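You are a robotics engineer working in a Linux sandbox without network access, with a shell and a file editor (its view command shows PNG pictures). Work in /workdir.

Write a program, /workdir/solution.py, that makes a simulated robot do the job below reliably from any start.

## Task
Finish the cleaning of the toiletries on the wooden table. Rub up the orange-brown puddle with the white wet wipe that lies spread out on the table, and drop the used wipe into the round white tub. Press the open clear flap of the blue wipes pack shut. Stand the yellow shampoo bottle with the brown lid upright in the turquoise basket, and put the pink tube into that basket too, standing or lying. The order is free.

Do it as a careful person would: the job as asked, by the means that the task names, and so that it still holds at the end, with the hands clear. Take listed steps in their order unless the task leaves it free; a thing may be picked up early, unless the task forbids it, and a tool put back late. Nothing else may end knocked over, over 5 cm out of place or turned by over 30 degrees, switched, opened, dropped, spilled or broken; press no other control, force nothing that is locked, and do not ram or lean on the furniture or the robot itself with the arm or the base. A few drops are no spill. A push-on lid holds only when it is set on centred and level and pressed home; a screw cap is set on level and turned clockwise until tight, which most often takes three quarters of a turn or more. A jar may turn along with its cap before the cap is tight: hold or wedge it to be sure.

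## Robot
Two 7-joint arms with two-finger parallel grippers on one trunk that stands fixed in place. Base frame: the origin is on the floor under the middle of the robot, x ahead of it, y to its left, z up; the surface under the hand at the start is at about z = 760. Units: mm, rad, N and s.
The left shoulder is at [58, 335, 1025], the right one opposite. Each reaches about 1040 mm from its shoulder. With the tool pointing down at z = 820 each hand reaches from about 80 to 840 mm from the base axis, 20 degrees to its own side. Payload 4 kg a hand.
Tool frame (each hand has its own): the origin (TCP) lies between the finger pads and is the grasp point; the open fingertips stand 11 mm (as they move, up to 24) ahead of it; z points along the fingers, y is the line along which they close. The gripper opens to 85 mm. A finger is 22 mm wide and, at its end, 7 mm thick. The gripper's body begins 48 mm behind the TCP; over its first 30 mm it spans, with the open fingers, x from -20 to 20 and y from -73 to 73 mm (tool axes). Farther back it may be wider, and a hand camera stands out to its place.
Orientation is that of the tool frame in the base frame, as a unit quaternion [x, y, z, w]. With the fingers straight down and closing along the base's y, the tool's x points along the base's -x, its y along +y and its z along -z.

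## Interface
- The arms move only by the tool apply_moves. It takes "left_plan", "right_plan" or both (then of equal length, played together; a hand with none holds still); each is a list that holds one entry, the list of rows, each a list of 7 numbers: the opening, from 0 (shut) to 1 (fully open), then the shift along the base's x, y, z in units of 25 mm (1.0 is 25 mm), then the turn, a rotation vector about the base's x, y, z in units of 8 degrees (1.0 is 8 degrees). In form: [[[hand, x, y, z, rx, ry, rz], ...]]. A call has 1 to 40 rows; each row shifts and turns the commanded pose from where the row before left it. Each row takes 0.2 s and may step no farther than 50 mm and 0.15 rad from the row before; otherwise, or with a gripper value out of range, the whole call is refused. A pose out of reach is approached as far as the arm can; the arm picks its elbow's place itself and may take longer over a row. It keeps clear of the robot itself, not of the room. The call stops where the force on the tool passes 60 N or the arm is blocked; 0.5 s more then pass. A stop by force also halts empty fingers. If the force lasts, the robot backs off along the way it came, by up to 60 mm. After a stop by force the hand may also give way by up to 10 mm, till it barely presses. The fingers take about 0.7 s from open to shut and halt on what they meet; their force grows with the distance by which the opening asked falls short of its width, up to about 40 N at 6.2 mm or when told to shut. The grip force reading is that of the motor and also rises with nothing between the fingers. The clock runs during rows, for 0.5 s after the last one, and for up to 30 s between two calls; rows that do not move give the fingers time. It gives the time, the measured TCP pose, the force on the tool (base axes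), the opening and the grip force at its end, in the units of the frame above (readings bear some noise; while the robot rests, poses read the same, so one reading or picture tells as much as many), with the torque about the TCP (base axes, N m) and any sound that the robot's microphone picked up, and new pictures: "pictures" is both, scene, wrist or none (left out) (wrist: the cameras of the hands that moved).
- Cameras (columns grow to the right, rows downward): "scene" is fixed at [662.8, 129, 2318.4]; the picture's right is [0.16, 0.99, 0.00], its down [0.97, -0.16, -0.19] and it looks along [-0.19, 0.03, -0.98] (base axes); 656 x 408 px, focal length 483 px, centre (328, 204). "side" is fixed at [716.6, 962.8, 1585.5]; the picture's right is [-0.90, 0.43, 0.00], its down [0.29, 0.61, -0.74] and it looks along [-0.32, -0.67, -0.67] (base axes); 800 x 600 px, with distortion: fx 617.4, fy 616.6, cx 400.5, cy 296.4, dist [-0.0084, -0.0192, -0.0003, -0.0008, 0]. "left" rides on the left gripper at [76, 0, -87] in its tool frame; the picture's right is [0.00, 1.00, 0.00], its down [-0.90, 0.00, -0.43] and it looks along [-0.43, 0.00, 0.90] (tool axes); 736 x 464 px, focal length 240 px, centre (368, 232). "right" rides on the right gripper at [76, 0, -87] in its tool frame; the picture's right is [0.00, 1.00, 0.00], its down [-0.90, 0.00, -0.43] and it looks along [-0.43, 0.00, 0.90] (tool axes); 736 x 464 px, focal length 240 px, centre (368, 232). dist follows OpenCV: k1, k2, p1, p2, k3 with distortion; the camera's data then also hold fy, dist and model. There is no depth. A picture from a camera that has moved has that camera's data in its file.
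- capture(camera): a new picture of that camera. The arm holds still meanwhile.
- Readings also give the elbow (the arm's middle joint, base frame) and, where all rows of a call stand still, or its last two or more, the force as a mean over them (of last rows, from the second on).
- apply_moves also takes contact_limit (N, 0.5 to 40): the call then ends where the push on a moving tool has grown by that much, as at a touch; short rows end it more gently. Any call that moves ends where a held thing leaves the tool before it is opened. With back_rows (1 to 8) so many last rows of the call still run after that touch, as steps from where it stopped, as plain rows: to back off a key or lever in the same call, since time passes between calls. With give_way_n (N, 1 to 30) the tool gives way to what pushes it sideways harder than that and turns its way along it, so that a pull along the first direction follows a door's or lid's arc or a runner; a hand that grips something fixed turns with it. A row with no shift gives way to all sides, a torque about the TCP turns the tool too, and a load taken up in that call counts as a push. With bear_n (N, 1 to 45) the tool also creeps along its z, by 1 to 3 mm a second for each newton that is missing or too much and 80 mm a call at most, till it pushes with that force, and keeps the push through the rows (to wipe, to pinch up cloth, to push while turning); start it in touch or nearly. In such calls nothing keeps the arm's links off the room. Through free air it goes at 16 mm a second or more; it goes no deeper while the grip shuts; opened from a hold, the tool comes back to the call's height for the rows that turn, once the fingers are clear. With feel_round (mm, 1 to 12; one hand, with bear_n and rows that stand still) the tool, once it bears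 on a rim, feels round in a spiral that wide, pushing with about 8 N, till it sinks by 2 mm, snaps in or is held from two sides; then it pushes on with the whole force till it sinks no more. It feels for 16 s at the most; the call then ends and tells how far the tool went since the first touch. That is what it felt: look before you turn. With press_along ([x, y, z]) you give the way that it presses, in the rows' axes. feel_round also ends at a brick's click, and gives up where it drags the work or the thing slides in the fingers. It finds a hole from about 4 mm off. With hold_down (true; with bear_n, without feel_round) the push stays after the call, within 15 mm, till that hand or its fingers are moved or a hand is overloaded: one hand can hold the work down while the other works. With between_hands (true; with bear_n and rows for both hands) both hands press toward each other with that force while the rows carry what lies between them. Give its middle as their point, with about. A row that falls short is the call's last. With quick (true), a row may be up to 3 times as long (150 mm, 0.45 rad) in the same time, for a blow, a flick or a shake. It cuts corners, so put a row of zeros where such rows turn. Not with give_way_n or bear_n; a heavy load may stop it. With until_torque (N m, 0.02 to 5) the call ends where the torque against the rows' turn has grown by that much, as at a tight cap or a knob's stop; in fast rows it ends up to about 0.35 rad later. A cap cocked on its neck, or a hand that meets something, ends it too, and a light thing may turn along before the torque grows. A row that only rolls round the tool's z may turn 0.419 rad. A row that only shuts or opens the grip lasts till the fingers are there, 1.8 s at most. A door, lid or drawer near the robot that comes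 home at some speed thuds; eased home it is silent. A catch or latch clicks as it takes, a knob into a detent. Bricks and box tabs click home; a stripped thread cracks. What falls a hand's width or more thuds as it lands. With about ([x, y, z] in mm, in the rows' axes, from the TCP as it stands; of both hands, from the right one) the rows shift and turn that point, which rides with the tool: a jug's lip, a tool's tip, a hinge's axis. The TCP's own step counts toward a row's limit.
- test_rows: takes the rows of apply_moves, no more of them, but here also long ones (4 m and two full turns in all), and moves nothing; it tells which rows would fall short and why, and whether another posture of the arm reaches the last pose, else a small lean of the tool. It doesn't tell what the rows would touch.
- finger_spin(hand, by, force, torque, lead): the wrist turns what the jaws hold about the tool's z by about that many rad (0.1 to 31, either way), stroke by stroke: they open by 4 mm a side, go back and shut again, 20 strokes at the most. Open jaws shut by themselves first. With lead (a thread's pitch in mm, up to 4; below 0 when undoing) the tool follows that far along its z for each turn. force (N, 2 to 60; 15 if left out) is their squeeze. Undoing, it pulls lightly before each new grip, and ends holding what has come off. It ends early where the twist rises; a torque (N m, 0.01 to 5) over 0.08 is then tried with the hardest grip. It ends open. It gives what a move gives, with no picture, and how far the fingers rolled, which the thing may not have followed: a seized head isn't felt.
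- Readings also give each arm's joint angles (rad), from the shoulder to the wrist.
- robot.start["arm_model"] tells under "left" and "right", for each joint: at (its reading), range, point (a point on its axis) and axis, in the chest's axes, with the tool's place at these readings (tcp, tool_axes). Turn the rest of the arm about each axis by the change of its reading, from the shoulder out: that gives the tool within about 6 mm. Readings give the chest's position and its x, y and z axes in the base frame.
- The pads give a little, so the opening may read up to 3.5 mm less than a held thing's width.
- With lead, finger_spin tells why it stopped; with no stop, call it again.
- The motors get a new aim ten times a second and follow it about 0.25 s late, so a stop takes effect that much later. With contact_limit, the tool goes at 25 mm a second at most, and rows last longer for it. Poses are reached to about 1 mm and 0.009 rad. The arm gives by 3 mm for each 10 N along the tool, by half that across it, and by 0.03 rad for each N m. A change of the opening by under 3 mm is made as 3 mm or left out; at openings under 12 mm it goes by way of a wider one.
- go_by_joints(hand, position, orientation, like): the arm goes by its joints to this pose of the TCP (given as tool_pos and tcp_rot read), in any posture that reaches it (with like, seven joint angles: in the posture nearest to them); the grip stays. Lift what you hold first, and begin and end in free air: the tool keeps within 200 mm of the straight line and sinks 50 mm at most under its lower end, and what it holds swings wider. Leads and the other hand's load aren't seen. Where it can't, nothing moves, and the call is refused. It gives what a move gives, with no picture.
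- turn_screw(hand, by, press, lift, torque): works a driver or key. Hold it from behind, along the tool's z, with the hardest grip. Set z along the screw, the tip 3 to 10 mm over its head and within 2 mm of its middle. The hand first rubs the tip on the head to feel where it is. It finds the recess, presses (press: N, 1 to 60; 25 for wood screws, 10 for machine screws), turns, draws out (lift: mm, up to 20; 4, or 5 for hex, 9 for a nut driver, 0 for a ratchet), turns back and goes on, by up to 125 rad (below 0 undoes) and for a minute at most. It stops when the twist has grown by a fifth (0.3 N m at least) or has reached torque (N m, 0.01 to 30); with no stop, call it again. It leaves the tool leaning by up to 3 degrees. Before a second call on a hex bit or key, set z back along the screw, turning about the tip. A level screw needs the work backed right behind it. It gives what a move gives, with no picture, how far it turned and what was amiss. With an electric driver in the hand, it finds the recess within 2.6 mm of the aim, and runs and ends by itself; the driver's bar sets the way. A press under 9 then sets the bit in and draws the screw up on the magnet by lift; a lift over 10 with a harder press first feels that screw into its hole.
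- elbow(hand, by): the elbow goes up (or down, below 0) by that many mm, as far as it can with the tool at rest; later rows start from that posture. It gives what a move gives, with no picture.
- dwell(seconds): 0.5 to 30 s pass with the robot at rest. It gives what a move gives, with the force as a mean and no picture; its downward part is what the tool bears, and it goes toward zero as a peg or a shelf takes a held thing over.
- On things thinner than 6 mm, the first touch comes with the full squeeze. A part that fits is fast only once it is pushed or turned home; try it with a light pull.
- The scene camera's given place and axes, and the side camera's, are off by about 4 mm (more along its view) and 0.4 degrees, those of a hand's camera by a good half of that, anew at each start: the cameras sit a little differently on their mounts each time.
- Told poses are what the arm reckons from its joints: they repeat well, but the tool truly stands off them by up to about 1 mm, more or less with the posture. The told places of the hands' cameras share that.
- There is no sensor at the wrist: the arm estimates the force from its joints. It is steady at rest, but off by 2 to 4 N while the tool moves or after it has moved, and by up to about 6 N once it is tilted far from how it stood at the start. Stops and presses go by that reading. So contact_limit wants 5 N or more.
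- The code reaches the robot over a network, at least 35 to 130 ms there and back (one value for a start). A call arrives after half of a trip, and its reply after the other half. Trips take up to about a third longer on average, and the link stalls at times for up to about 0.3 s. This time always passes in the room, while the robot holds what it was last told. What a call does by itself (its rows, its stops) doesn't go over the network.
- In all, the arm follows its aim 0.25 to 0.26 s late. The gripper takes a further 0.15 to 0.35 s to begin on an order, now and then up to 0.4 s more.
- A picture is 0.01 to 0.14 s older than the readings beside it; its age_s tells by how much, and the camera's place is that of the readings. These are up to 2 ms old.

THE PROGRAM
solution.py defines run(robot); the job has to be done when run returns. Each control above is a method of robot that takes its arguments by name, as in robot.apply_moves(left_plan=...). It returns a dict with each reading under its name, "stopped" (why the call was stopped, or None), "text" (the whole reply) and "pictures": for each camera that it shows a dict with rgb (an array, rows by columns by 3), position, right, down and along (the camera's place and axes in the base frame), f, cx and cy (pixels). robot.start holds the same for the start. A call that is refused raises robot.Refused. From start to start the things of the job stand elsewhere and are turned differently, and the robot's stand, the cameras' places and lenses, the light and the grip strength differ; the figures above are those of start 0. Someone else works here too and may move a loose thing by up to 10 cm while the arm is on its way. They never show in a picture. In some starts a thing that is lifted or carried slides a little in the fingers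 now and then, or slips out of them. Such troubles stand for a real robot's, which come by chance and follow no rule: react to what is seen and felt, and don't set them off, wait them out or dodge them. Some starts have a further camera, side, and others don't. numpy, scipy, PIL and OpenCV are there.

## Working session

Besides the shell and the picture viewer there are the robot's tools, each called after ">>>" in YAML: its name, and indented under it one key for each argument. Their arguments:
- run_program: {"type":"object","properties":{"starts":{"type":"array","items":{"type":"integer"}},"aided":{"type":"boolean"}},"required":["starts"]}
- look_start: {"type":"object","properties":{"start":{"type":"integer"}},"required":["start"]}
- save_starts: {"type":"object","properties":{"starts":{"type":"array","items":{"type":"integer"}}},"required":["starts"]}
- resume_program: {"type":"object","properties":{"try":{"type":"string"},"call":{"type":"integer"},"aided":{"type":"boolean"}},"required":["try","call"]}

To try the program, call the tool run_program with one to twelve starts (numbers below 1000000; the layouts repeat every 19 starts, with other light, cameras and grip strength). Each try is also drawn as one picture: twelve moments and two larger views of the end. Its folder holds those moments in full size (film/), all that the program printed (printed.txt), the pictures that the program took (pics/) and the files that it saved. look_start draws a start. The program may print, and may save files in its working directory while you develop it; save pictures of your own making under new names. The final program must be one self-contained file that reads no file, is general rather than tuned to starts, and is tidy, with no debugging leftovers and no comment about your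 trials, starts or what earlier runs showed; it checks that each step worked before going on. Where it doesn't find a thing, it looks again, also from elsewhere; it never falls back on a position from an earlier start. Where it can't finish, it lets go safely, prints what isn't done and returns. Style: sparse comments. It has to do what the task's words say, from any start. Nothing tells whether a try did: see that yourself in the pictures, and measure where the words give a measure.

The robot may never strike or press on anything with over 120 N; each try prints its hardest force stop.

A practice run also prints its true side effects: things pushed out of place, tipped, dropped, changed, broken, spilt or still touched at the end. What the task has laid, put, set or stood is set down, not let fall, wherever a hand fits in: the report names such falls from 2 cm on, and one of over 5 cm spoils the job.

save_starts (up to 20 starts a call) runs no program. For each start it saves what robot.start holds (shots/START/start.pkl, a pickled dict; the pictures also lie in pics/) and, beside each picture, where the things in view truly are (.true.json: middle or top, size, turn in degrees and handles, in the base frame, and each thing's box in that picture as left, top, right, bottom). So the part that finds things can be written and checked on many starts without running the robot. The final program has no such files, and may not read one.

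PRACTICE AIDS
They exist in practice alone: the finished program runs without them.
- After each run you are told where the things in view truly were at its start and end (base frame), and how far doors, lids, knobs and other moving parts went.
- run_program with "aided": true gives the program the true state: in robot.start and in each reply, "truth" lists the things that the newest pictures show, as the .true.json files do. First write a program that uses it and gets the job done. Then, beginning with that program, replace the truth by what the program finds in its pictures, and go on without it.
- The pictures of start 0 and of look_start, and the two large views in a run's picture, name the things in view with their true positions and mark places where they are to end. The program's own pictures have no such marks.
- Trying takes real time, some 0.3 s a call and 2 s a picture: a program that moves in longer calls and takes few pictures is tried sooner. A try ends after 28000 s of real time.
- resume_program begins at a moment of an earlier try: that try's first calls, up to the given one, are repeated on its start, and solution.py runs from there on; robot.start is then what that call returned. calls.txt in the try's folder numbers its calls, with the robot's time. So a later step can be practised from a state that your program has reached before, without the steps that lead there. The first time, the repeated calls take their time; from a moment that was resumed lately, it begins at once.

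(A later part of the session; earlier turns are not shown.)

```bash
cd /workdir && wc -l src/*.py && cat src/a_head.py src/b_see.py
```

```text
  174 src/a_head.py
  306 src/b_see.py
  144 src/c_arm.py
  164 src/d_plan.py
  146 src/e_cell.py
  298 src/f_steps.py
 1232 total
"""Tidy the toiletries: tube and shampoo into the basket, flap shut, puddle wiped, wipe binned."""
from dataclasses import dataclass
from functools import partial

import cv2
import numpy as np
from scipy import ndimage, optimize
from scipy.spatial import ConvexHull, cKDTree
from scipy.spatial.transform import Rotation

TABLE = 760.0
UP = np.array([0.0, 0.0, 1.0])
DOWNWARD = np.diag([1.0, -1.0, -1.0])
SIDE = {"left": 1, "right": -1}
FULL_OPENING = 85.0
WRIST_LENGTH, FOREARM, UPPER_ARM = 309.5, 314.4, 420.8


# ---------------------------------------------------------------- geometry

def spin(axis, degrees):
    return Rotation.from_rotvec(np.radians(degrees) * np.asarray(axis, float)).as_matrix()


def heading(vector):
    return np.degrees(np.arctan2(vector[1], vector[0]))


def wrap(degrees):
    return (degrees + 180) % 360 - 180


def unit(vector):
    return vector / np.linalg.norm(vector)


def grid(xs, ys, zs, step):
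    return np.stack(np.meshgrid(*(np.arange(*span, step, dtype=float) for span in (xs, ys, zs)), indexing="ij"), -1)


BALL = np.array([unit(ray) for ray in grid((-1, 2), (-1, 2), (-1, 2), 1).reshape(-1, 3) if ray.any()]) * 1.08


@dataclass
class Pose:
    p: np.ndarray
    R: np.ndarray

    def __matmul__(self, other):
        return Pose(self.p + self.R @ other.p, self.R @ other.R)

    def inverse(self):
        return Pose(-self.R.T @ self.p, self.R.T)

    def apply(self, points):
        return np.asarray(points, float) @ self.R.T + self.p

    def shifted(self, by):
        return Pose(self.p + by, self.R)

    def backed(self, distance):
        return self.shifted(-distance * self.R[:, 2])

    def at_height(self, z):
        return self.shifted((z - self.p[2]) * UP)


def standing(x, y, yaw, z=TABLE):
    return Pose(np.array([x, y, z], float), spin(UP, yaw))


def tool_pose(point, azimuth, tilt=0.0):
    """Fingers down, camera toward the azimuth, fingertips leaning that way by the tilt."""
    return Pose(np.array(point, float), spin(UP, azimuth) @ spin([0, -1, 0], tilt) @ DOWNWARD)


def twist(R):
    """The azimuth of a tool orientation."""
    return np.degrees(np.arctan2(R[1, 0] + R[0, 1], R[0, 0] - R[1, 1]))


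def lean(R):
    """What is left of a tool orientation without its azimuth, as a rotation vector."""
    return Rotation.from_matrix(spin(UP, -twist(R)) @ R @ DOWNWARD).as_rotvec()


def angle_between(a, b):
    return np.degrees(np.arccos(np.clip((np.trace(a.T @ b) - 1) / 2, -1, 1)))


class Shape:
    """A body lofted through rounded sections (height, half width, half depth), foot at the origin."""

    def __init__(self, sections, squareness):
        self.sections = np.array(sections, float)
        self.squareness = squareness
        self.height = self.sections[-1, 0]
        self.outline = np.vstack([self.ring(z, 28) for z in self.sections[:, 0]])
        self.hull = self.outline[ConvexHull(self.outline).vertices]
        self.middle = np.array([0, 0, self.height / 2])
        count = int(1.6 * self.sections[:, 1:].sum(1).max())
        self.skin = np.vstack([self.ring(z, count) for z in np.linspace(0, self.height, int(self.height / 4))])

    def half_size(self, z):
        return np.array([np.interp(z, self.sections[:, 0], self.sections[:, k]) for k in (1, 2)])

    def ring(self, z, count):
        angle = np.linspace(0, 2 * np.pi, count, endpoint=False)
        ray = np.column_stack([np.cos(angle), np.sin(angle)])
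        ray /= np.linalg.norm(ray, self.squareness, axis=1, keepdims=True)
        return np.column_stack([ray * self.half_size(z), np.full(count, z)])


SHAPES = {
    "bottle": Shape([(0, 30, 15.5), (4, 33, 17.5), (100, 34.5, 18), (139, 32, 17), (168, 27.5, 15.5)], 2.7),
    "tube": Shape([(0, 15, 15), (22, 17, 17), (70, 26.5, 17), (103, 29.5, 12), (123, 22, 7), (135, 7, 2)], 2.0),
    "lotion": Shape([(0, 31, 18), (120, 34, 20), (140, 31, 19), (150, 17, 17), (181, 17, 17)], 3.0),
    "basket": Shape([(0, 107, 68), (70, 122, 83), (72, 131, 92), (80, 131, 92)], 9.0),
    "tub": Shape([(0, 50, 50), (105, 65.5, 65.5)], 2.0),
    "pack": Shape([(0, 120, 52), (18, 136, 63), (36, 85, 48)], 9.0),
}
LID_FROM = 139
LYING = {"bottle": 90, "tube": 93}
HINGE, TAB = np.array([0, -28, 37.0]), 65
OPEN_FLAP = grid((-48, 49), (0, 70), (0, 1), 6).reshape(-1, 3) @ spin([1, 0, 0], 120).T
BASKET_FLOOR = 4.0
BASKET_INSIDE = Shape([(0, 103, 64), (80, 120, 81)], 9.0)


def tip_length(opening):
    """How far the fingertips stand ahead of the TCP."""
    return np.sqrt(57.15 ** 2 - (opening / 2 - 4.9) ** 2) - 32.6


def hand_spheres(opening):
    """The gripper, its camera and the wrist as rows of x, y, z, radius in the tool frame."""
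    tip, half = tip_length(opening), opening / 2
    knuckle, elbow = np.array([half + 20, tip - 50]), np.array([57, -60 - 0.26 * opening])
    finger = [(x, half + 4, tip - 4, 4) for x in (-7, 0, 7)]
    finger += [(x, half + 6.5, tip - back, 6.5) for x in (-5, 5) for back in (12, 21, 30, 38)]
    finger += [(x, half + 8, tip - 46, 9) for x in (-9, 9)]
    finger += [(x, half / 2 + 8, tip - 66, 9) for x in (-10, 10)]
    finger += [(x, *(knuckle + k * (elbow - knuckle)), 10) for x in (-6, 6) for k in (0, 0.33, 0.67, 1)]
    finger += [(0, 6, -67, 20), (0, 22, -82, 22), (62, 24, -160, 24), (-42, 6, -92, 17)]
    finger = np.array(finger, float)
    body = [(80, 0, -96, 21), (55, 0, -115, 14), (62, 0, -160, 24), (0, 0, -125, 44)]
    body += [(0, 0, -back, 48) for back in range(160, 320, 30)]
    return np.vstack([finger, finger * [1, -1, 1, 1], body])


class Room:
    """Clearance from a cloud of surface points and from the table top."""
    FAR = 40.0

    def __init__(self, clouds):
        self.tree = cKDTree(np.vstack(clouds))

    def gap(self, poses, spheres, floor=None):
        points = np.vstack([pose.apply(spheres[:, :3]) for pose in poses])
        radii = np.tile(spheres[:, 3], len(poses))
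        distance = self.tree.query(points, distance_upper_bound=self.FAR + radii.max())[0]
        if floor is not None:
            distance = np.minimum(distance, points[:, 2] - floor)
        return min(self.FAR, (distance - radii).min())


def as_spheres(points):
    return np.column_stack([points, np.zeros(len(points))])


def line(start, end, spacing=12.0):
    count = 1 + int(np.ceil(np.linalg.norm(end.p - start.p) / spacing))
    return [start.shifted(k * (end.p - start.p)) for k in np.linspace(0, 1, count)]



# ---------------------------------------------------------------- seeing

WOOD = np.array([130, 95, 53], np.float32) / 255
COLOURS = {  # boxes of hue, saturation and value, once a picture is balanced on the table's wood
    "wood": [((22, 39), (0.40, 2.00), (0.15, 2.00))],
    "sheen": [((25, 41), (0.20, 0.45), (0.50, 2.00))],
    "yellow": [((39, 78), (0.48, 2.00), (0.10, 2.00))],
    "faded yellow": [((43, 100), (0.20, 2.00), (0.15, 2.00))],
    "brown": [((15, 34), (0.35, 0.72), (0.12, 0.33)), ((17, 30), (0.25, 0.72), (0.12, 0.55))],
    "pink": [((-15, 22), (0.17, 0.60), (0.16, 2.00))],
    "faded pink": [((-20, 28), (0.08, 0.30), (0.22, 2.00))],
    "purple": [((-85, -20), (0.30, 2.00), (0.06, 2.00))],
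    "turquoise": [((165, 198), (0.33, 2.00), (0.13, 2.00))],
    "blue": [((198, 240), (0.25, 2.00), (0.20, 2.00))],
    "pale": [((-99, 299), (-1.0, 0.27), (0.20, 2.00))],
    "white": [((-99, 299), (-1.0, 0.20), (0.52, 2.00))],
    "dark": [((-99, 299), (-1.0, 2.00), (-1.0, 0.14))],
}


def to_hsv(rgb):
    hsv = cv2.cvtColor(rgb.astype(np.float32), cv2.COLOR_RGB2HSV)
    hsv[..., 0] = (hsv[..., 0] + 95) % 360 - 95
    hsv[..., 1] *= np.maximum(1, hsv[..., 2] / 0.55)  # glare adds white but leaves the chroma
    return hsv


class View:
    """A picture with its camera, its colours balanced and the robot's own body marked."""

    def __init__(self, picture, body, wood=None):
        self.camera = picture
        self.position = np.array(picture["position"], float)
        self.axes = np.array([picture[k] for k in ("right", "down", "along")], float)
        self.focal = np.array([picture["f"], picture.get("fy", picture["f"])], float)
        self.centre = np.array([picture["cx"], picture["cy"]], float) - 0.5
        rgb = np.asarray(picture["rgb"], np.uint8)[..., :3]
        if picture.get("dist") is not None:
            matrix = np.array([[self.focal[0], 0, self.centre[0]], [0, self.focal[1], self.centre[1]], [0, 0, 1]])
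            rgb = cv2.undistort(rgb, matrix, np.array(picture["dist"], float))
        self.rgb = cv2.GaussianBlur(rgb.astype(np.float32) / 255, (0, 0), 0.8)
        self.wood = self.wood_colour() if wood is None else wood
        self.rgb *= WOOD / self.wood
        self.hsv = to_hsv(self.rgb)
        self.memory = {}
        self.hidden = self.colour("dark") > 0.5
        self.hidden |= self.covered(*(ball[:3] + ball[3] * BALL for ball in body if self.depth(ball[:3]) > ball[3] + 8))
        self.on_table = np.ones_like(self.hidden)
        self.in_basket = self.basket_wall = np.zeros_like(self.hidden)

    def mark_table(self, extent):
        self.on_table = self.covered(table_cells(*extent, 10).reshape(-1, 3))

    def mark_basket(self, pose):
        """Colours fade in the basket's light, and its near wall hides what is behind it."""
        self.in_basket = self.covered(pose.apply(SHAPES["basket"].hull))
        self.basket_wall = self.in_basket & ~self.covered(pose.apply(BASKET_INSIDE.ring(80, 28)))

    def depth(self, points):
        return (points - self.position) @ self.axes[2]

    def project(self, points):
        local = (points - self.position) @ self.axes.T
        return local[..., :2] / np.maximum(local[..., 2:], 5) * self.focal + self.centre

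    def silhouette(self, points):
        return cv2.convexHull(self.project(points).astype(np.float32))[:, 0]

    def sample(self, image, points, outside=0.0):
        pixels = self.project(points)
        return ndimage.map_coordinates(np.asarray(image, np.float32), [pixels[..., 1], pixels[..., 0]], order=1, cval=outside)

    def wood_colour(self):
        points = grid((250, 900), (-450, 650), (TABLE, TABLE + 1), 8).reshape(-1, 1, 3)
        rgb = np.stack([self.sample(self.rgb[..., k], points) for k in range(3)], -1)
        hue, saturation, value = to_hsv(rgb)[:, 0].T
        return np.median(rgb[(abs(hue - 33) < 17) & (saturation > 0.3) & (value > 0.15), 0], 0)

    def colour(self, name):
        """How well each pixel fits a colour, from 0 to 1."""
        if name not in self.memory:
            margins = [(np.minimum(self.hsv - box[:, 0], box[:, 1] - self.hsv) / np.float32([4, 0.08, 0.05])).min(2)
                       for box in np.float32(COLOURS[name])]
            self.memory[name] = np.clip(0.5 + np.max(margins, 0), 0, 1)
        return self.memory[name]

    def evidence(self, colour):
        """Per pixel, from -1 (surely something else) through 0 (cannot tell) to 1 (a thing of this colour)."""
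        if (colour, "evidence") not in self.memory:
            plain, telling = self.colour(colour), ~self.hidden
            if f"faded {colour}" in COLOURS:
                plain = np.maximum(plain, self.colour(f"faded {colour}") * self.in_basket)
                telling = telling & ~self.basket_wall
            if colour in ("pale", "white", "brown"):
                good = plain * telling * (self.on_table | (colour == "brown"))
            else:
                good = cv2.morphologyEx(plain, cv2.MORPH_CLOSE, cv2.getStructuringElement(cv2.MORPH_ELLIPSE, (5, 5)))
                good = np.maximum(good, ndimage.binary_erosion(ndimage.binary_fill_holes(good > 0.5)))
            against = (0.4 + 0.6 * self.colour("wood")) * (1 - np.maximum(good, plain)) * telling
            self.memory[colour, "evidence"] = (good - against).astype(np.float32)
        return self.memory[colour, "evidence"]

    def total(self, colour, points):
        """The evidence for a colour summed over the silhouette of the points, and the area that is in view."""
        if (colour, "sums") not in self.memory:
            layers = np.dstack([self.evidence(colour), self.evidence(colour) != 0])
            self.memory[colour, "sums"] = np.pad(layers.cumsum(1, np.float32), ((0, 1), (1, 1), (0, 0)), "edge")
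        sums, (height, width) = self.memory[colour, "sums"], self.hidden.shape
        outline = self.silhouette(points)
        outline = np.roll(outline, -outline[:, 1].argmin(), 0)
        lowest = outline[:, 1].argmax()
        top, bottom = max(outline[0, 1], 0), min(outline[lowest, 1], height - 1)
        if bottom <= top or self.depth(points).min() < 5:
            return np.zeros(2)
        rows = top + (np.arange(48) + 0.5) * (bottom - top) / 48
        sides = outline[:lowest + 1], np.vstack([outline[:1], outline[:lowest - 1:-1]])
        columns = np.sort(np.clip([np.interp(rows, *side.T[::-1]) + 0.5 for side in sides], 0, width), 0)
        r, c = rows.astype(int), columns.astype(int)
        down, across = (rows - r)[:, None], (columns - c)[..., None]
        values = sum(share * ((1 - across) * sums[row, c] + across * sums[row, c + 1])
                     for row, share in ((r, 1 - down), (r + 1, down)))
        return (values[1] - values[0]).mean(0) * (bottom - top)

    def covered(self, *bodies, grow=0):
        """The pixels within the silhouettes of these convex bodies."""
        mask = np.zeros(self.hidden.shape, np.uint8)
        for points in bodies:
            if self.depth(points).max() > 5:
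                cv2.fillConvexPoly(mask, np.int32(np.round(self.silhouette(points[self.depth(points) > 5]))), 1)
        return cv2.dilate(mask, np.ones((2 * grow + 1,) * 2)) > 0


def table_cells(xs, ys, step):
    return grid(xs, ys, (TABLE, TABLE + 1), step)[:, :, 0]


def agreed(views, colour, cells, known=()):
    """How well each cell fits a colour, over the views in which nothing known hides it."""
    fits, shown = 0, 0
    for view in views:
        clear = ~(view.hidden | view.covered(*known, grow=1))
        fits += view.sample(view.colour(colour) * clear, cells)
        shown += view.sample(clear, cells)
    return fits / np.maximum(shown, 1)


def largest_patch(mask):
    labels, count = ndimage.label(mask)
    return labels == 1 + np.bincount(labels.ravel())[1:].argmax() if count else mask


def find_table(views):
    """The table top as its lowest and highest x and y."""
    cells = table_cells((100, 1200), (-800, 1100), 4)
    top = largest_patch(agreed(views, "wood", cells) > 0.45)
    extent = []
    for axis in (0, 1):
        along = np.ma.masked_array(cells[..., axis], ~top)
        extent.append((np.percentile(along.min(axis).compressed(), 40), np.percentile(along.max(axis).compressed(), 60)))
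    return np.array(extent)


LOOKS = {"bottle": "yellow", "tube": "pink", "lotion": "purple", "basket": "turquoise", "tub": "pale", "pack": "blue"}
BODY = Shape([s for s in SHAPES["bottle"].sections if s[0] <= LID_FROM], SHAPES["bottle"].squareness).hull
LID = Shape([s for s in SHAPES["bottle"].sections if s[0] >= LID_FROM], SHAPES["bottle"].squareness).hull


def support(name, pose, views):
    """How many pixels speak for a thing being at this pose, and how many could."""
    whole = pose.apply(SHAPES[name].hull)
    if name != "bottle":
        return sum(view.total(LOOKS[name], whole) for view in views)
    lid, total = pose.apply(LID), 0
    for view in views:
        if (view.position - pose.p) @ pose.R[:, 2] > LID_FROM:
            total += view.total("yellow", whole) - view.total("yellow", lid)
        else:
            total += view.total("yellow", pose.apply(BODY))
        total += 0.3 * view.total("brown", lid)
    return total


def fit(name, pose, views, shifts, turns, pivot=None, reach=6.0, stiffness=0.0):
    """Shift and turn a pose along the given axes till it fits the views best."""
    pivot = pose.apply(SHAPES[name].middle) if pivot is None else pivot

    def moved(values):
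        R = Rotation.from_rotvec(np.radians(values[len(shifts):] @ turns)).as_matrix()
        return Pose(pivot + R @ (pose.p - pivot) + values[:len(shifts)] @ shifts, R @ pose.R)

    count = len(shifts) + len(turns)
    best = optimize.minimize(
        lambda values: stiffness * np.abs(values).sum() - support(name, moved(values), views)[0], np.zeros(count),
        method="Nelder-Mead", options=dict(initial_simplex=reach * np.eye(count + 1, count, -1), xatol=0.25, fatol=np.inf))
    return moved(best.x)


def stances(name, middle, floor):
    """The ways in which a thing can rest with its middle over a point."""
    shape = SHAPES[name]
    turns = [spin(UP, yaw) for yaw in range(0, 1 if name == "tub" else 180, 30)]
    if name in ("bottle", "tube"):
        turns += [spin(UP, yaw) @ spin([1, 0, 0], LYING[name]) for yaw in range(0, 360, 20)]
    for R in turns:
        offset = R @ shape.middle
        yield Pose(np.array([*(middle[:2] - offset[:2]), floor - (shape.hull @ R[2]).min()]), R)


def likely_places(name, views, area, count):
    tops = {"bottle": (LID_FROM, 35), "tube": (125, 35)}.get(name, (SHAPES[name].height,))
    places = []
    for top in tops:
        cells = grid(*area, (TABLE + 12, TABLE + top), 10)
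        votes = np.mean([sum(view.sample(view.evidence(LOOKS[name]), layer) for view in views) for layer in np.moveaxis(cells, 2, 0)], 0)
        votes = ndimage.gaussian_filter(np.maximum(votes, 0), SHAPES[name].sections[:, 2].max() / 14)
        peaks = np.argwhere((votes == ndimage.maximum_filter(votes, 7)) & (votes > 0.4 * votes.max()) & (votes > 0.05))
        places += [cells[i, j, 0] for i, j in sorted(peaks, key=lambda peak: -votes[tuple(peak)])[:count]]
    return places


def locate(name, views, area, floor=lambda point: TABLE):
    """The resting pose of a thing that fits the views best, and the share of its pixels that bear it out."""
    plane = np.eye(3)[:2], np.eye(3)[2:]
    guesses = [pose for place in likely_places(name, views, area, 3) for pose in stances(name, place, floor(place))]
    guesses.sort(key=lambda pose: -support(name, pose, views)[0])
    upright = [pose for pose in guesses if pose.R[2, 2] > 0.9]
    lying = [pose for pose in guesses if pose.R[2, 2] <= 0.9]
    fits = [fit(name, pose, views, *plane, reach=12) for pose in upright[:3] + lying[:3]]
    if not fits:
        return None, 0.0
    pose = fit(name, max(fits, key=lambda pose: support(name, pose, views)[0]), views, *plane, reach=4)
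    if name in LYING:
        leaning = fit(name, fit(name, pose, views, np.eye(3), np.eye(3), reach=12), views, np.eye(3), np.eye(3))
        if leaning.R[:, 2] @ pose.R[:, 2] < 0.985 and support(name, leaning, views)[0] > 1.15 * support(name, pose, views)[0]:
            pose = leaning
    return pose, trust(name, pose, views)


def trust(name, pose, views):
    score, area = support(name, pose, views)
    return score / (area + 60)


def find_clutter(views, extent, known):
    """Surface points of whatever else stands on the table, and of the wall behind it."""
    cells = table_cells(*(extent + [15, -15]), 5)
    levels = np.arange(8, 200, 5)
    bare, filled = np.zeros((2, *cells.shape[:2], 8), np.float32)
    for view in views:
        wood = view.colour("wood") > 0.5
        other = ~wood & (view.colour("sheen") < 0.5)
        telling = ~(view.hidden | view.covered(*known, grow=2))
        for counts, pixels in ((bare, ndimage.binary_erosion(wood) & telling), (filled, other & telling)):
            counts += np.dstack([view.sample(pixels, cells + level * UP) for level in levels[:16:2]])
    layers = np.cumprod((bare < 0.5) & (filled > 1.5), axis=2).sum(2)
    layers = ndimage.grey_dilation(ndimage.grey_opening(layers, 2), 3)
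    solid = levels <= np.select([layers == 8, layers >= 3], [np.inf, 10 * layers], 0)[..., None]
    i, j, k = np.nonzero(solid & ~ndimage.binary_erosion(solid))
    wall = grid(extent[0, 1] + [3, 4], extent[1], (TABLE, TABLE + 600), 8)
    return np.vstack([cells[i, j] + levels[k, None] * UP, wall.reshape(-1, 3)])


def find_wipe(views, area, known, crumpled):
    """The points of the table that the wipe covers."""
    colour, height, least = ("pale", 8, 900) if crumpled else ("white", 1, 5000)
    cells = table_cells(*area, 3)
    fits = agreed(views, colour, cells + height * UP, known)
    patch = cells[largest_patch(ndimage.binary_opening(fits > 0.55, iterations=2))]
    return patch if len(patch) * 9 > least else None


def stain_map(views, cells, known):
    """How much more orange than the wood around it each cell is."""
    total, shown = 0, 0
    for view in views:
        red, green, blue = np.log(view.rgb + 0.02).transpose(2, 0, 1)
        matt = blue - green < np.log(WOOD[2] / WOOD[1]) + 0.16
        bare = (view.colour("wood") > 0.5) & matt & ~(view.hidden | view.covered(*known, grow=3))
        weight = view.sample(ndimage.binary_erosion(bare), cells)
        if weight.sum() > 100:
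            orange = view.sample(1.08 * red - 1.2 * green + 0.2 * blue, cells)
            orange = np.where(weight > 0.5, orange - np.median(orange[weight > 0.5]), 0)
            around = (cv2.medianBlur(np.uint8(np.clip(128 + 600 * orange, 0, 255)), 61) - 128.0) / 600
            weight *= view.focal[0] / np.linalg.norm(cells - view.position, axis=2) / 0.4
            total, shown = total + weight * (orange - around), shown + weight
    return ndimage.gaussian_filter(total / np.maximum(shown, 1) * np.ones(cells.shape[:2]), 1)


def find_puddle(views, extent, known):
    """The points of the table that the puddle covers."""
    cells = table_cells(*extent, 3)
    stain = stain_map(views, cells, known)
    broad = ndimage.grey_opening(stain, 7)
    if broad.max() < 0.045:
        return None
    labels = ndimage.label(ndimage.binary_opening(stain > 0.45 * broad.max(), iterations=2))[0]
    return cells[labels == labels.flat[broad.argmax()]]


def face_pack(pose, views):
    """The pack's pose with x toward its light end, which puts the hinge on the right."""
    ends = [pose.apply(grid((x - 20, x + 20), (-30, 30), (28, 29), 5).reshape(-1, 3)) for x in (85, -85)]
    depth = [np.mean([view.sample(view.hsv[..., 1], end, np.nan) for view in views], 1) for end in ends]
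    return pose if np.nansum(depth[0] - depth[1]) < 0 else Pose(pose.p, pose.R @ spin(UP, 180))
```

```bash
cd /workdir && cat src/c_arm.py src/d_plan.py src/e_cell.py
```

```text
# ---------------------------------------------------------------- the arms

class Trouble(Exception):
    """A step did not go as planned; it is tried again after a new look."""


class Arm:
    def __init__(self, robot, state, name):
        self.robot, self.state, self.name = robot, state, name
        self.side = SIDE[name]
        self.shoulder = np.add(state["chest position"], state["arm_model"][name]["point"][1])
        self.asked = FULL_OPENING
        self.missed = []
        self.clicked = False

    def reading(self, what):
        return self.state[f"{self.name}_{what}"]

    @property
    def pose(self):
        return Pose(np.array(self.reading("tool_pos"), float), Rotation.from_quat(self.reading("tcp_rot")).as_matrix())

    def spheres(self):
        """The whole arm as rows of x, y, z, radius in the base frame."""
        hand = hand_spheres(min(FULL_OPENING, self.reading("opening")))
        joints = np.array([self.shoulder, self.reading("elbow"), self.pose.backed(WRIST_LENGTH).p])
        links = np.vstack([np.linspace(a, b, 12) for a, b in zip(joints, joints[1:])])
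        return np.vstack([np.column_stack([self.pose.apply(hand[:, :3]), hand[:, 3]]),
                          np.column_stack([links, np.full(len(links), 66)])])

    def azimuth(self, pose, roll=0.0):
        """The tool's azimuth, unwrapped so that the last joint stays within its range."""
        centre = heading(pose.backed(WRIST_LENGTH).p - self.shoulder) + roll
        return centre + wrap(twist(pose.R) - centre)

    def strain(self, pose):
        """Zero for an easy pose, one and more where the arm cannot be counted on to reach it."""
        reach = pose.backed(WRIST_LENGTH).p - self.shoulder
        span = np.linalg.norm(reach)
        if not 270 < span < UPPER_ARM + FOREARM - 8:
            return 9.0
        along = reach / span
        dip = np.arccos((span ** 2 + FOREARM ** 2 - UPPER_ARM ** 2) / (2 * span * FOREARM))
        forearm = np.cos(dip) * along - np.sin(dip) * unit(UP - along[2] * along)
        bend = np.arccos(forearm @ pose.R[:, 2])
        roll = abs(wrap(twist(pose.R) - heading(reach)))
        return max(0.0, (span - 670) / 55, (330 - span) / 60, (0.5 - bend) / 0.8, (bend - 1.6) / 0.4, (roll - 100) / 55)

    def reaches(self, point):
        return self.strain(tool_pose(point, heading(point - self.shoulder))) < 1

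    def distrust(self, pose):
        """A cost for poses like those that this arm has failed to reach."""
        return sum(2 * np.exp(-(angle_between(pose.R, miss.R) / 25) ** 2 - (np.linalg.norm(pose.p - miss.p) / 200) ** 2)
                   for miss in self.missed)

    def path(self, goals, step=40.0, turn=0.13, start=None):
        """Poses, one per row, through the goals."""
        if start is None:
            here = self.pose
            azimuth = self.azimuth(here, -self.side * np.degrees(self.reading("joint angles")[6]))
        else:
            here, azimuth = start, self.azimuth(start)
        poses = [here]
        for goal in goals:
            first, last, goal_azimuth = lean(here.R), lean(goal.R), self.azimuth(goal)
            angle = np.hypot(np.radians(goal_azimuth - azimuth), np.linalg.norm(last - first))
            count = max(1, int(np.ceil(max(np.linalg.norm(goal.p - here.p) / step, angle / turn))))
            for k in np.linspace(0, 1, count + 1)[1:]:
                leaning = Rotation.from_rotvec(first + k * (last - first)).as_matrix()
                R = spin(UP, azimuth + k * (goal_azimuth - azimuth)) @ leaning @ DOWNWARD
                poses.append(Pose(here.p + k * (goal.p - here.p), R))
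            here, azimuth = goal, goal_azimuth
        return poses

    def rows(self, poses):
        rows = []
        for a, b in zip(poses, poses[1:]):
            turn = np.degrees(Rotation.from_matrix(b.R @ a.R.T).as_rotvec())
            rows.append([self.asked / FULL_OPENING, *((b.p - a.p) / 25).tolist(), *(turn / 8).tolist()])
        return rows

    def still(self, count):
        return [[self.asked / FULL_OPENING] + [0.0] * 6 for _ in range(count)]

    def play(self, rows, **options):
        for first in range(0, len(rows), 40):
            reply = self.robot.apply_moves(**{f"{self.name}_plan": [rows[first:first + 40]]}, **options)
            self.state.update(reply)
            self.clicked |= any("heard" in line and "click" in line for line in reply["text"].splitlines())
            if reply["stopped"]:
                break
        return reply

    def move(self, *goals, step=40.0, turn=0.13, **options):
        """Go through the goals; returns why the move was stopped, if it was."""
        return self.play(self.rows(self.path(goals, step, turn)), **options)["stopped"]

    def go(self, *goals, step=40.0, turn=0.13, within=3.0):
        """A move through free air that has to arrive."""
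        for _ in range(3):
            stopped = self.move(*goals, step=step, turn=turn)
            if stopped:
                raise Trouble(f"the {self.name} arm was stopped: {stopped}")
            goals = goals[-1:]
            if np.linalg.norm(goals[0].p - self.pose.p) < within and angle_between(goals[0].R, self.pose.R) < within * 0.6:
                return
        self.missed.append(goals[0])
        raise Trouble(f"the {self.name} arm did not reach its goal")

    def touch_down(self, expected, beyond):
        """Lower the tool till it touches; a stop well above the expected height is felt for again."""
        for _ in range(3):
            before = self.pose.p[2]
            stopped = self.move(expected.shifted(-beyond * UP), step=4, contact_limit=6)
            if not stopped or self.pose.p[2] < expected.p[2] + 4 or before - self.pose.p[2] < 4:
                break
        return bool(stopped)

    def holds(self, thickness=0.6):
        return self.asked == 0 and self.reading("opening") >= thickness

    def grip(self, opening):
        self.asked = float(np.clip(opening, 0, FULL_OPENING))
        self.play(self.still(1))

    def lift_elbow(self):
        reach = self.pose.backed(WRIST_LENGTH).p - self.shoulder
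        span = np.linalg.norm(reach)
        rise = np.arccos(np.clip((span ** 2 + UPPER_ARM ** 2 - FOREARM ** 2) / (2 * span * UPPER_ARM), -1, 1))
        highest = self.shoulder[2] + UPPER_ARM * np.sin(rise + np.arcsin(reach[2] / span))
        if highest - self.reading("elbow")[2] > 15:
            self.state.update(self.robot.elbow(hand=self.name, by=float(highest - self.reading("elbow")[2] - 3)))

    def swing_to(self, pose):
        """By the joints, into the plain elbow-up posture; for high poses and an empty hand."""
        toward = np.radians(heading(pose.backed(WRIST_LENGTH).p - self.shoulder))
        roll = np.radians(self.azimuth(pose)) - toward
        like = [-self.side * toward, 0.3, 0.0, 1.7, 0.0, 0.9, -self.side * roll]
        self.state.update(self.robot.go_by_joints(
            hand=self.name, position=pose.p.tolist(), orientation=Rotation.from_matrix(pose.R).as_quat().tolist(),
            like=[float(angle) for angle in like]))



# ---------------------------------------------------------------- planning

GRIP_HEIGHTS = {"bottle": (110, 122, 95), "tube": (95, 80, 65)}
GRIP_ASKEW = {"bottle": (0, -12, 12), "tube": (0, -10, 10, -20, 20, -28, 28, -36, 36)}
GRIP_ASKEW_COST = {"bottle": 20, "tube": 50}
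HOVER = 75.0
OVER_RIM = 125.0


@dataclass
class Grasp:
    arm: Arm
    name: str
    approach: Pose  # the tool in the frame of the thing, before the jaws shut
    held: Pose  # the same once the jaws have squared the thing up
    width: float
    opening: float
    cost: float


def crowding(gap, wanted, least):
    return np.inf if gap < least else (max(0.0, wanted - gap) / (wanted - least)) ** 2


def camera_below(tool):
    return max(0.0, -tool.R[2, 0])


def grip_frames(name):
    for askew in GRIP_ASKEW[name]:
        for flat, base in ((True, 90), (True, 270), (False, 0), (False, 180)):
            if not flat and abs(askew) > 20:
                continue
            for roll in np.arange(-75, 76, 7.5):
                square = spin(UP, base - 90) @ spin([0, 1, 0], roll) @ np.diag([-1.0, 1.0, -1.0])
                turned = spin(UP, askew) @ square
                for rank, height in enumerate(GRIP_HEIGHTS[name]):
                    cost = 0.15 * rank + (0 if flat else 0.8) + abs(askew) / GRIP_ASKEW_COST[name]
                    back = 8 if name == "bottle" else 2
                    held = Pose(height * UP, square if flat else turned)
                    yield Pose(height * UP, turned).backed(back), held.backed(back), cost


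def find_grasps(arms, name, pose, room):
    """Clear and reachable grasps of a thing, best first."""
    shape = SHAPES[name]
    itself = Room([pose.apply(shape.skin)])
    found = []
    for approach, held, cost in grip_frames(name):
        tool = pose @ approach
        if tool.R[2, 2] > -0.33 or abs(tool.R[2, 1]) > 0.6 or max(camera_below(tool), camera_below(held)) > 0.65:
            continue
        width = np.ptp(shape.ring(held.p[2], 28) @ held.R[:, 1])
        raised = max(0.0, TABLE + 2 + tip_length(width) * -tool.R[2, 2] + 11 * abs(tool.R[2, 0]) - tool.p[2])
        tool, approach, held = tool.shifted(raised * UP), *(p.shifted(raised * pose.R[2]) for p in (approach, held))
        strains = [max(arm.strain(p) for p in (tool.backed(HOVER), tool, tool.shifted(OVER_RIM * UP))) for arm in arms]
        if min(strains) >= 1:
            continue
        way_in = line(tool.backed(HOVER), tool)
        near = shape.skin[abs(shape.skin[:, 2] - approach.p[2]) < 25]
        opening = min(FULL_OPENING, np.ptp(near @ approach.R[:, 1]) + 22)
        hand = hand_spheres(opening)
        cost += crowding(itself.gap(way_in, hand), 8, 3)
        if np.isfinite(cost):
            cost += 3 * crowding(room.gap(way_in, hand), 22, 4)
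        if np.isfinite(cost) and room.gap([tool], hand_spheres(width), TABLE) > 0.5:
            cost += 0.5 * (1 + tool.R[2, 2]) + 3 * tool.R[2, 1] ** 2 + camera_below(tool) + camera_below(held)
            found += [Grasp(arm, name, approach, held, width, opening, cost + strain ** 2 + arm.distrust(tool))
                      for arm, strain in zip(arms, strains) if strain < 1]
    return sorted(found, key=lambda grasp: grasp.cost)


def find_place(grasp, spots, room, start, limit=np.inf):
    """The best upright pose among the spots (position, cost) for a thing held in this grasp."""
    shape, arm = SHAPES[grasp.name], grasp.arm
    options = []
    for yaw in range(0, 360, 15):
        turned = Pose(np.zeros(3), spin(UP, yaw))
        for position, spot_cost in spots:
            tool = (turned @ grasp.held).shifted(position)
            strain = arm.strain(tool)
            if strain < 1:
                strain = max(strain, arm.strain(tool.backed(HOVER)), arm.strain(tool.shifted(OVER_RIM * UP)))
            if strain < 1:
                swing = abs(arm.azimuth(tool) - arm.azimuth(start))
                options.append((spot_cost + strain ** 2 + swing / 600 + arm.distrust(tool), turned.shifted(position)))
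    best = limit, None
    body, hand = as_spheres(shape.outline), hand_spheres(min(grasp.opening, grasp.width + 20))
    for cost, pose in sorted(options, key=lambda option: option[0]):
        if cost >= best[0]:
            break
        tool = pose @ grasp.held
        above = tool.shifted(OVER_RIM * UP)
        cost += 3 * crowding(room.gap(line(pose, pose.shifted(100 * UP), 25), body), 30, 9)
        if cost < best[0]:
            sweep = line(tool, above, 20) + line(tool, tool.backed(HOVER), 20)
            cost += 3 * crowding(room.gap(sweep, hand, TABLE - 10), 24, 6)
        if cost < best[0] and max(map(arm.strain, arm.path([above], 80, 0.3, start.at_height(above.p[2]))[1:])) < 1.1:
            best = cost, pose
    return best


def plan_transfer(arms, name, pose, spots, room):
    """The grasp of the cheapest pair of a grasp and a place."""
    best, chosen, tried = np.inf, None, 0
    for grasp in find_grasps(arms, name, pose, room):
        tried += chosen is not None
        if grasp.cost >= best or tried > 25:
            break
        cost, place = find_place(grasp, spots, room, pose @ grasp.approach, best - grasp.cost)
        if place is not None:
            best, chosen = grasp.cost + cost, grasp
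    return chosen


def basket_spots(basket, name):
    """Places on the basket's floor; the tube keeps to an end to leave room for the bottle."""
    spots = []
    for x in (-72, -55, -30, 0, 30, 55, 72):
        for y in (-25, 0, 25):
            cost = abs(y) / 100 + ((72 - abs(x)) / 50 if name == "tube" else 0)
            spots.append((basket.apply([x, y, BASKET_FLOOR]), cost))
    return spots


def best_stance(arms, points, azimuths, room, opening, rise, wanted=25):
    """The arm and tool orientation that serve all these TCP points with most ease and room."""
    hand, options = hand_spheres(opening), []
    for azimuth in azimuths:
        for tilt in (0, 15, -15, 30):
            tools = [tool_pose(point, azimuth, tilt) for point in points]
            sweep = [pose for tool in tools for pose in line(tool, tool.shifted(rise * UP), 20)]
            cost = 3 * crowding(room.gap(sweep, hand), wanted, 2) + abs(tilt) / 10
            for arm in arms:
                strain = max(map(arm.strain, sweep))
                swing = abs(arm.azimuth(tools[0]) - arm.azimuth(arm.pose)) / 900
                if strain < 1 and np.isfinite(cost):
                    options.append((cost + strain ** 2 + swing + arm.distrust(tools[0]), arm, tools[0].R))
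    if not options:
        raise Trouble("no room for the hand")
    return min(options, key=lambda option: option[0])[1:]


def route(arm, goal, room, spheres, margin=25.0):
    """Waypoints to a goal: straight if that is clear, else over the top, as low as is clear."""
    here = arm.pose
    wanted = min(margin, room.gap([here, goal], spheres, TABLE - 25) - 1)
    low = max(here.p[2], goal.p[2])
    choices = [[goal]] + [[here.at_height(z), goal.at_height(z), goal] for z in np.arange(low, low + 260, 15)]
    best = -np.inf, None
    for waypoints in choices:
        gap = room.gap(arm.path(waypoints, 15, 0.08), spheres, TABLE - 25)
        if len(waypoints) > 1:
            crossing = room.gap(arm.path(waypoints[1:2], 15, 0.08, waypoints[0]), spheres, TABLE - 25)
            gap = min(gap, crossing - (margin - wanted))
        if gap >= wanted:
            return waypoints
        if gap > best[0]:
            best = gap, waypoints
    if best[0] < min(3.0, wanted):
        raise Trouble("no clear way for the hand")
    return best[1]


# ---------------------------------------------------------------- what is where

TRUSTED = 0.3
LOOKOUTS = (((410, 330, 1110), 15, 18), ((480, 330, 1090), 28, 50))  # place, turn inward, tilt
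FURTHER_LOOKOUTS = (((560, 130, 1110), 0, 35), ((600, 400, 1110), 60, 35))


class Cell:
    """The robot and what it has seen of the table."""

    def __init__(self, robot):
        self.robot = robot
        self.state = dict(robot.start)
        self.cameras = list(robot.start["pictures"])
        self.arms = [Arm(robot, self.state, name) for name in SIDE]
        self.wood = {}
        self.extent = self.clutter = self.wipe = self.puddle = self.grasp = self.wiper = self.wipe_trail = None
        self.things = {}
        self.flap_shut = self.clean = self.binned = False
        self.passes = 0

    def look(self, *cameras):
        body = np.vstack([arm.spheres() for arm in self.arms])
        views = []
        for camera in cameras or self.cameras:
            view = View(self.robot.capture(camera=camera)["pictures"][camera], body, self.wood.get(camera))
            self.wood[camera] = view.wood
            if self.extent is not None:
                view.mark_table(self.extent)
            if "basket" in self.things:
                view.mark_basket(self.things["basket"])
            views.append(view)
        return views

    def lookout(self, arm, place, inward, tilt):
        return tool_pose(np.multiply(place, [1, arm.side, 1]), -inward * arm.side, tilt)

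    def withdraw(self, arm):
        """Take an empty hand up and back to its lookout."""
        if arm.pose.p[2] < 1060:
            here = arm.pose
            arm.move(here.at_height(max(here.p[2], 1000)), here.at_height(1070).shifted([min(0, 650 - here.p[0]) / 2, 0, 0]))
        arm.asked = FULL_OPENING
        home = self.lookout(arm, *LOOKOUTS[-1])
        if np.linalg.norm(home.p - arm.pose.p) > 5 or angle_between(home.R, arm.pose.R) > 3:
            arm.swing_to(home)
        if arm.reading("opening") < FULL_OPENING - 3:
            arm.grip(FULL_OPENING)

    def survey(self, thorough=False):
        """Look the whole table over with both hands empty, and find everything on it anew."""
        for arm in self.arms:
            self.withdraw(arm)
        views = self.look()
        for arm in self.arms:
            for lookout in LOOKOUTS[:1] + (FURTHER_LOOKOUTS if thorough else ()):
                arm.move(self.lookout(arm, *lookout))
                views += self.look(arm.name)
            arm.move(self.lookout(arm, *LOOKOUTS[-1]))
        if self.extent is None:
            self.extent = find_table(views)
            for view in views:
                view.mark_table(self.extent)
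        self.things = {}
        for name in ("basket", "pack", "tub", "bottle", "tube"):
            self.find(name, views)
        if "tube" in self.things:
            self.find("lotion", views, self.things["tube"].p)
        area = self.around(self.wipe_trail, 150) if self.wiper else self.extent
        self.wipe = find_wipe(views, area, self.bodies(), self.wiper is not None)
        known = self.bodies() + ([] if self.wipe is None else [self.wipe])
        self.clutter = find_clutter(views, self.extent, known)
        if not self.wiper:
            self.puddle = find_puddle(views, self.extent, known)

    def around(self, points, reach):
        """The part of the table within reach of the points."""
        points = np.atleast_2d(points)[:, :2]
        area = np.column_stack([points.min(0) - reach, points.max(0) + reach])
        return np.clip(area, self.extent[:, :1], self.extent[:, 1:])

    def find(self, name, views, near=None):
        """Look for a thing in these views and note its pose; False if it is not there."""
        area = self.extent if near is None else self.around(near, 160)
        pose, share = locate(name, views, area, self.floor if name in LYING else lambda point: TABLE)
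        before = self.things.get(name)
        expected = pose is not None and before is not None and np.linalg.norm(pose.p - before.p) < 12
        for view in views:
            view.memory.clear()
        if share < (TRUSTED / 2 if expected else TRUSTED):
            return False
        if name == "pack":
            pose = face_pack(pose, views)
        elif before is not None and pose.R[:, 0] @ before.R[:, 0] < 0:
            pose = Pose(pose.p, pose.R @ spin(UP, 180))
        self.things[name] = pose
        if name == "basket":
            for view in views:
                view.mark_basket(pose)
        return True

    def stayed(self, name, views, leeway):
        """Look for a thing where it was last seen; True if it has hardly moved since."""
        before = self.things[name]
        if not self.find(name, views, before.apply(SHAPES[name].middle)):
            raise Trouble(f"lost sight of the {name}")
        now = self.things[name]
        turned = 0 if name == "tub" else angle_between(now.R, before.R)
        return np.linalg.norm(now.p - before.p) < leeway and turned < leeway

    def in_basket(self, point):
        return "basket" in self.things and (abs(self.things["basket"].inverse().apply(point)[:2]) < [118, 80]).all()

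    def is_bare(self, point):
        patches = [patch for patch in (self.wipe, self.puddle) if patch is not None]
        return not self.in_basket(point) and all(np.linalg.norm(patch - point, axis=1).min() > 90 for patch in patches)

    def floor(self, point):
        return TABLE + BASKET_FLOOR * self.in_basket(point)

    def bodies(self):
        flap = [self.things["pack"].apply(HINGE + OPEN_FLAP)] if "pack" in self.things else []
        return flap + [pose.apply(SHAPES[name].hull) for name, pose in self.things.items()]

    def room(self, without=None, arm=None):
        """All that a hand has to keep clear of; with an arm given, the other arm as well."""
        clouds = [self.clutter] + [pose.apply(SHAPES[name].skin) for name, pose in self.things.items() if name != without]
        if "basket" in self.things:
            clouds.append(self.things["basket"].apply(BASKET_INSIDE.skin))
        if "pack" in self.things and without != "pack" and not self.flap_shut:
            clouds.append(self.things["pack"].apply(HINGE + OPEN_FLAP))
        for other in self.arms if arm else ():
            if other is not arm:
                clouds += [ball[:3] + ball[3] * BALL for ball in other.spheres()]
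        return Room(clouds)

    def travel(self, arm, goal, load=np.zeros((0, 4)), without=None, step=40.0):
        spheres = np.vstack([hand_spheres(max(arm.asked, min(FULL_OPENING, arm.reading("opening")))), load])
        arm.go(*route(arm, goal, self.room(without, arm), spheres), step=step)

    def need(self, *names):
        for name in names:
            if name not in self.things:
                raise Trouble(f"the {name} was not found")
```

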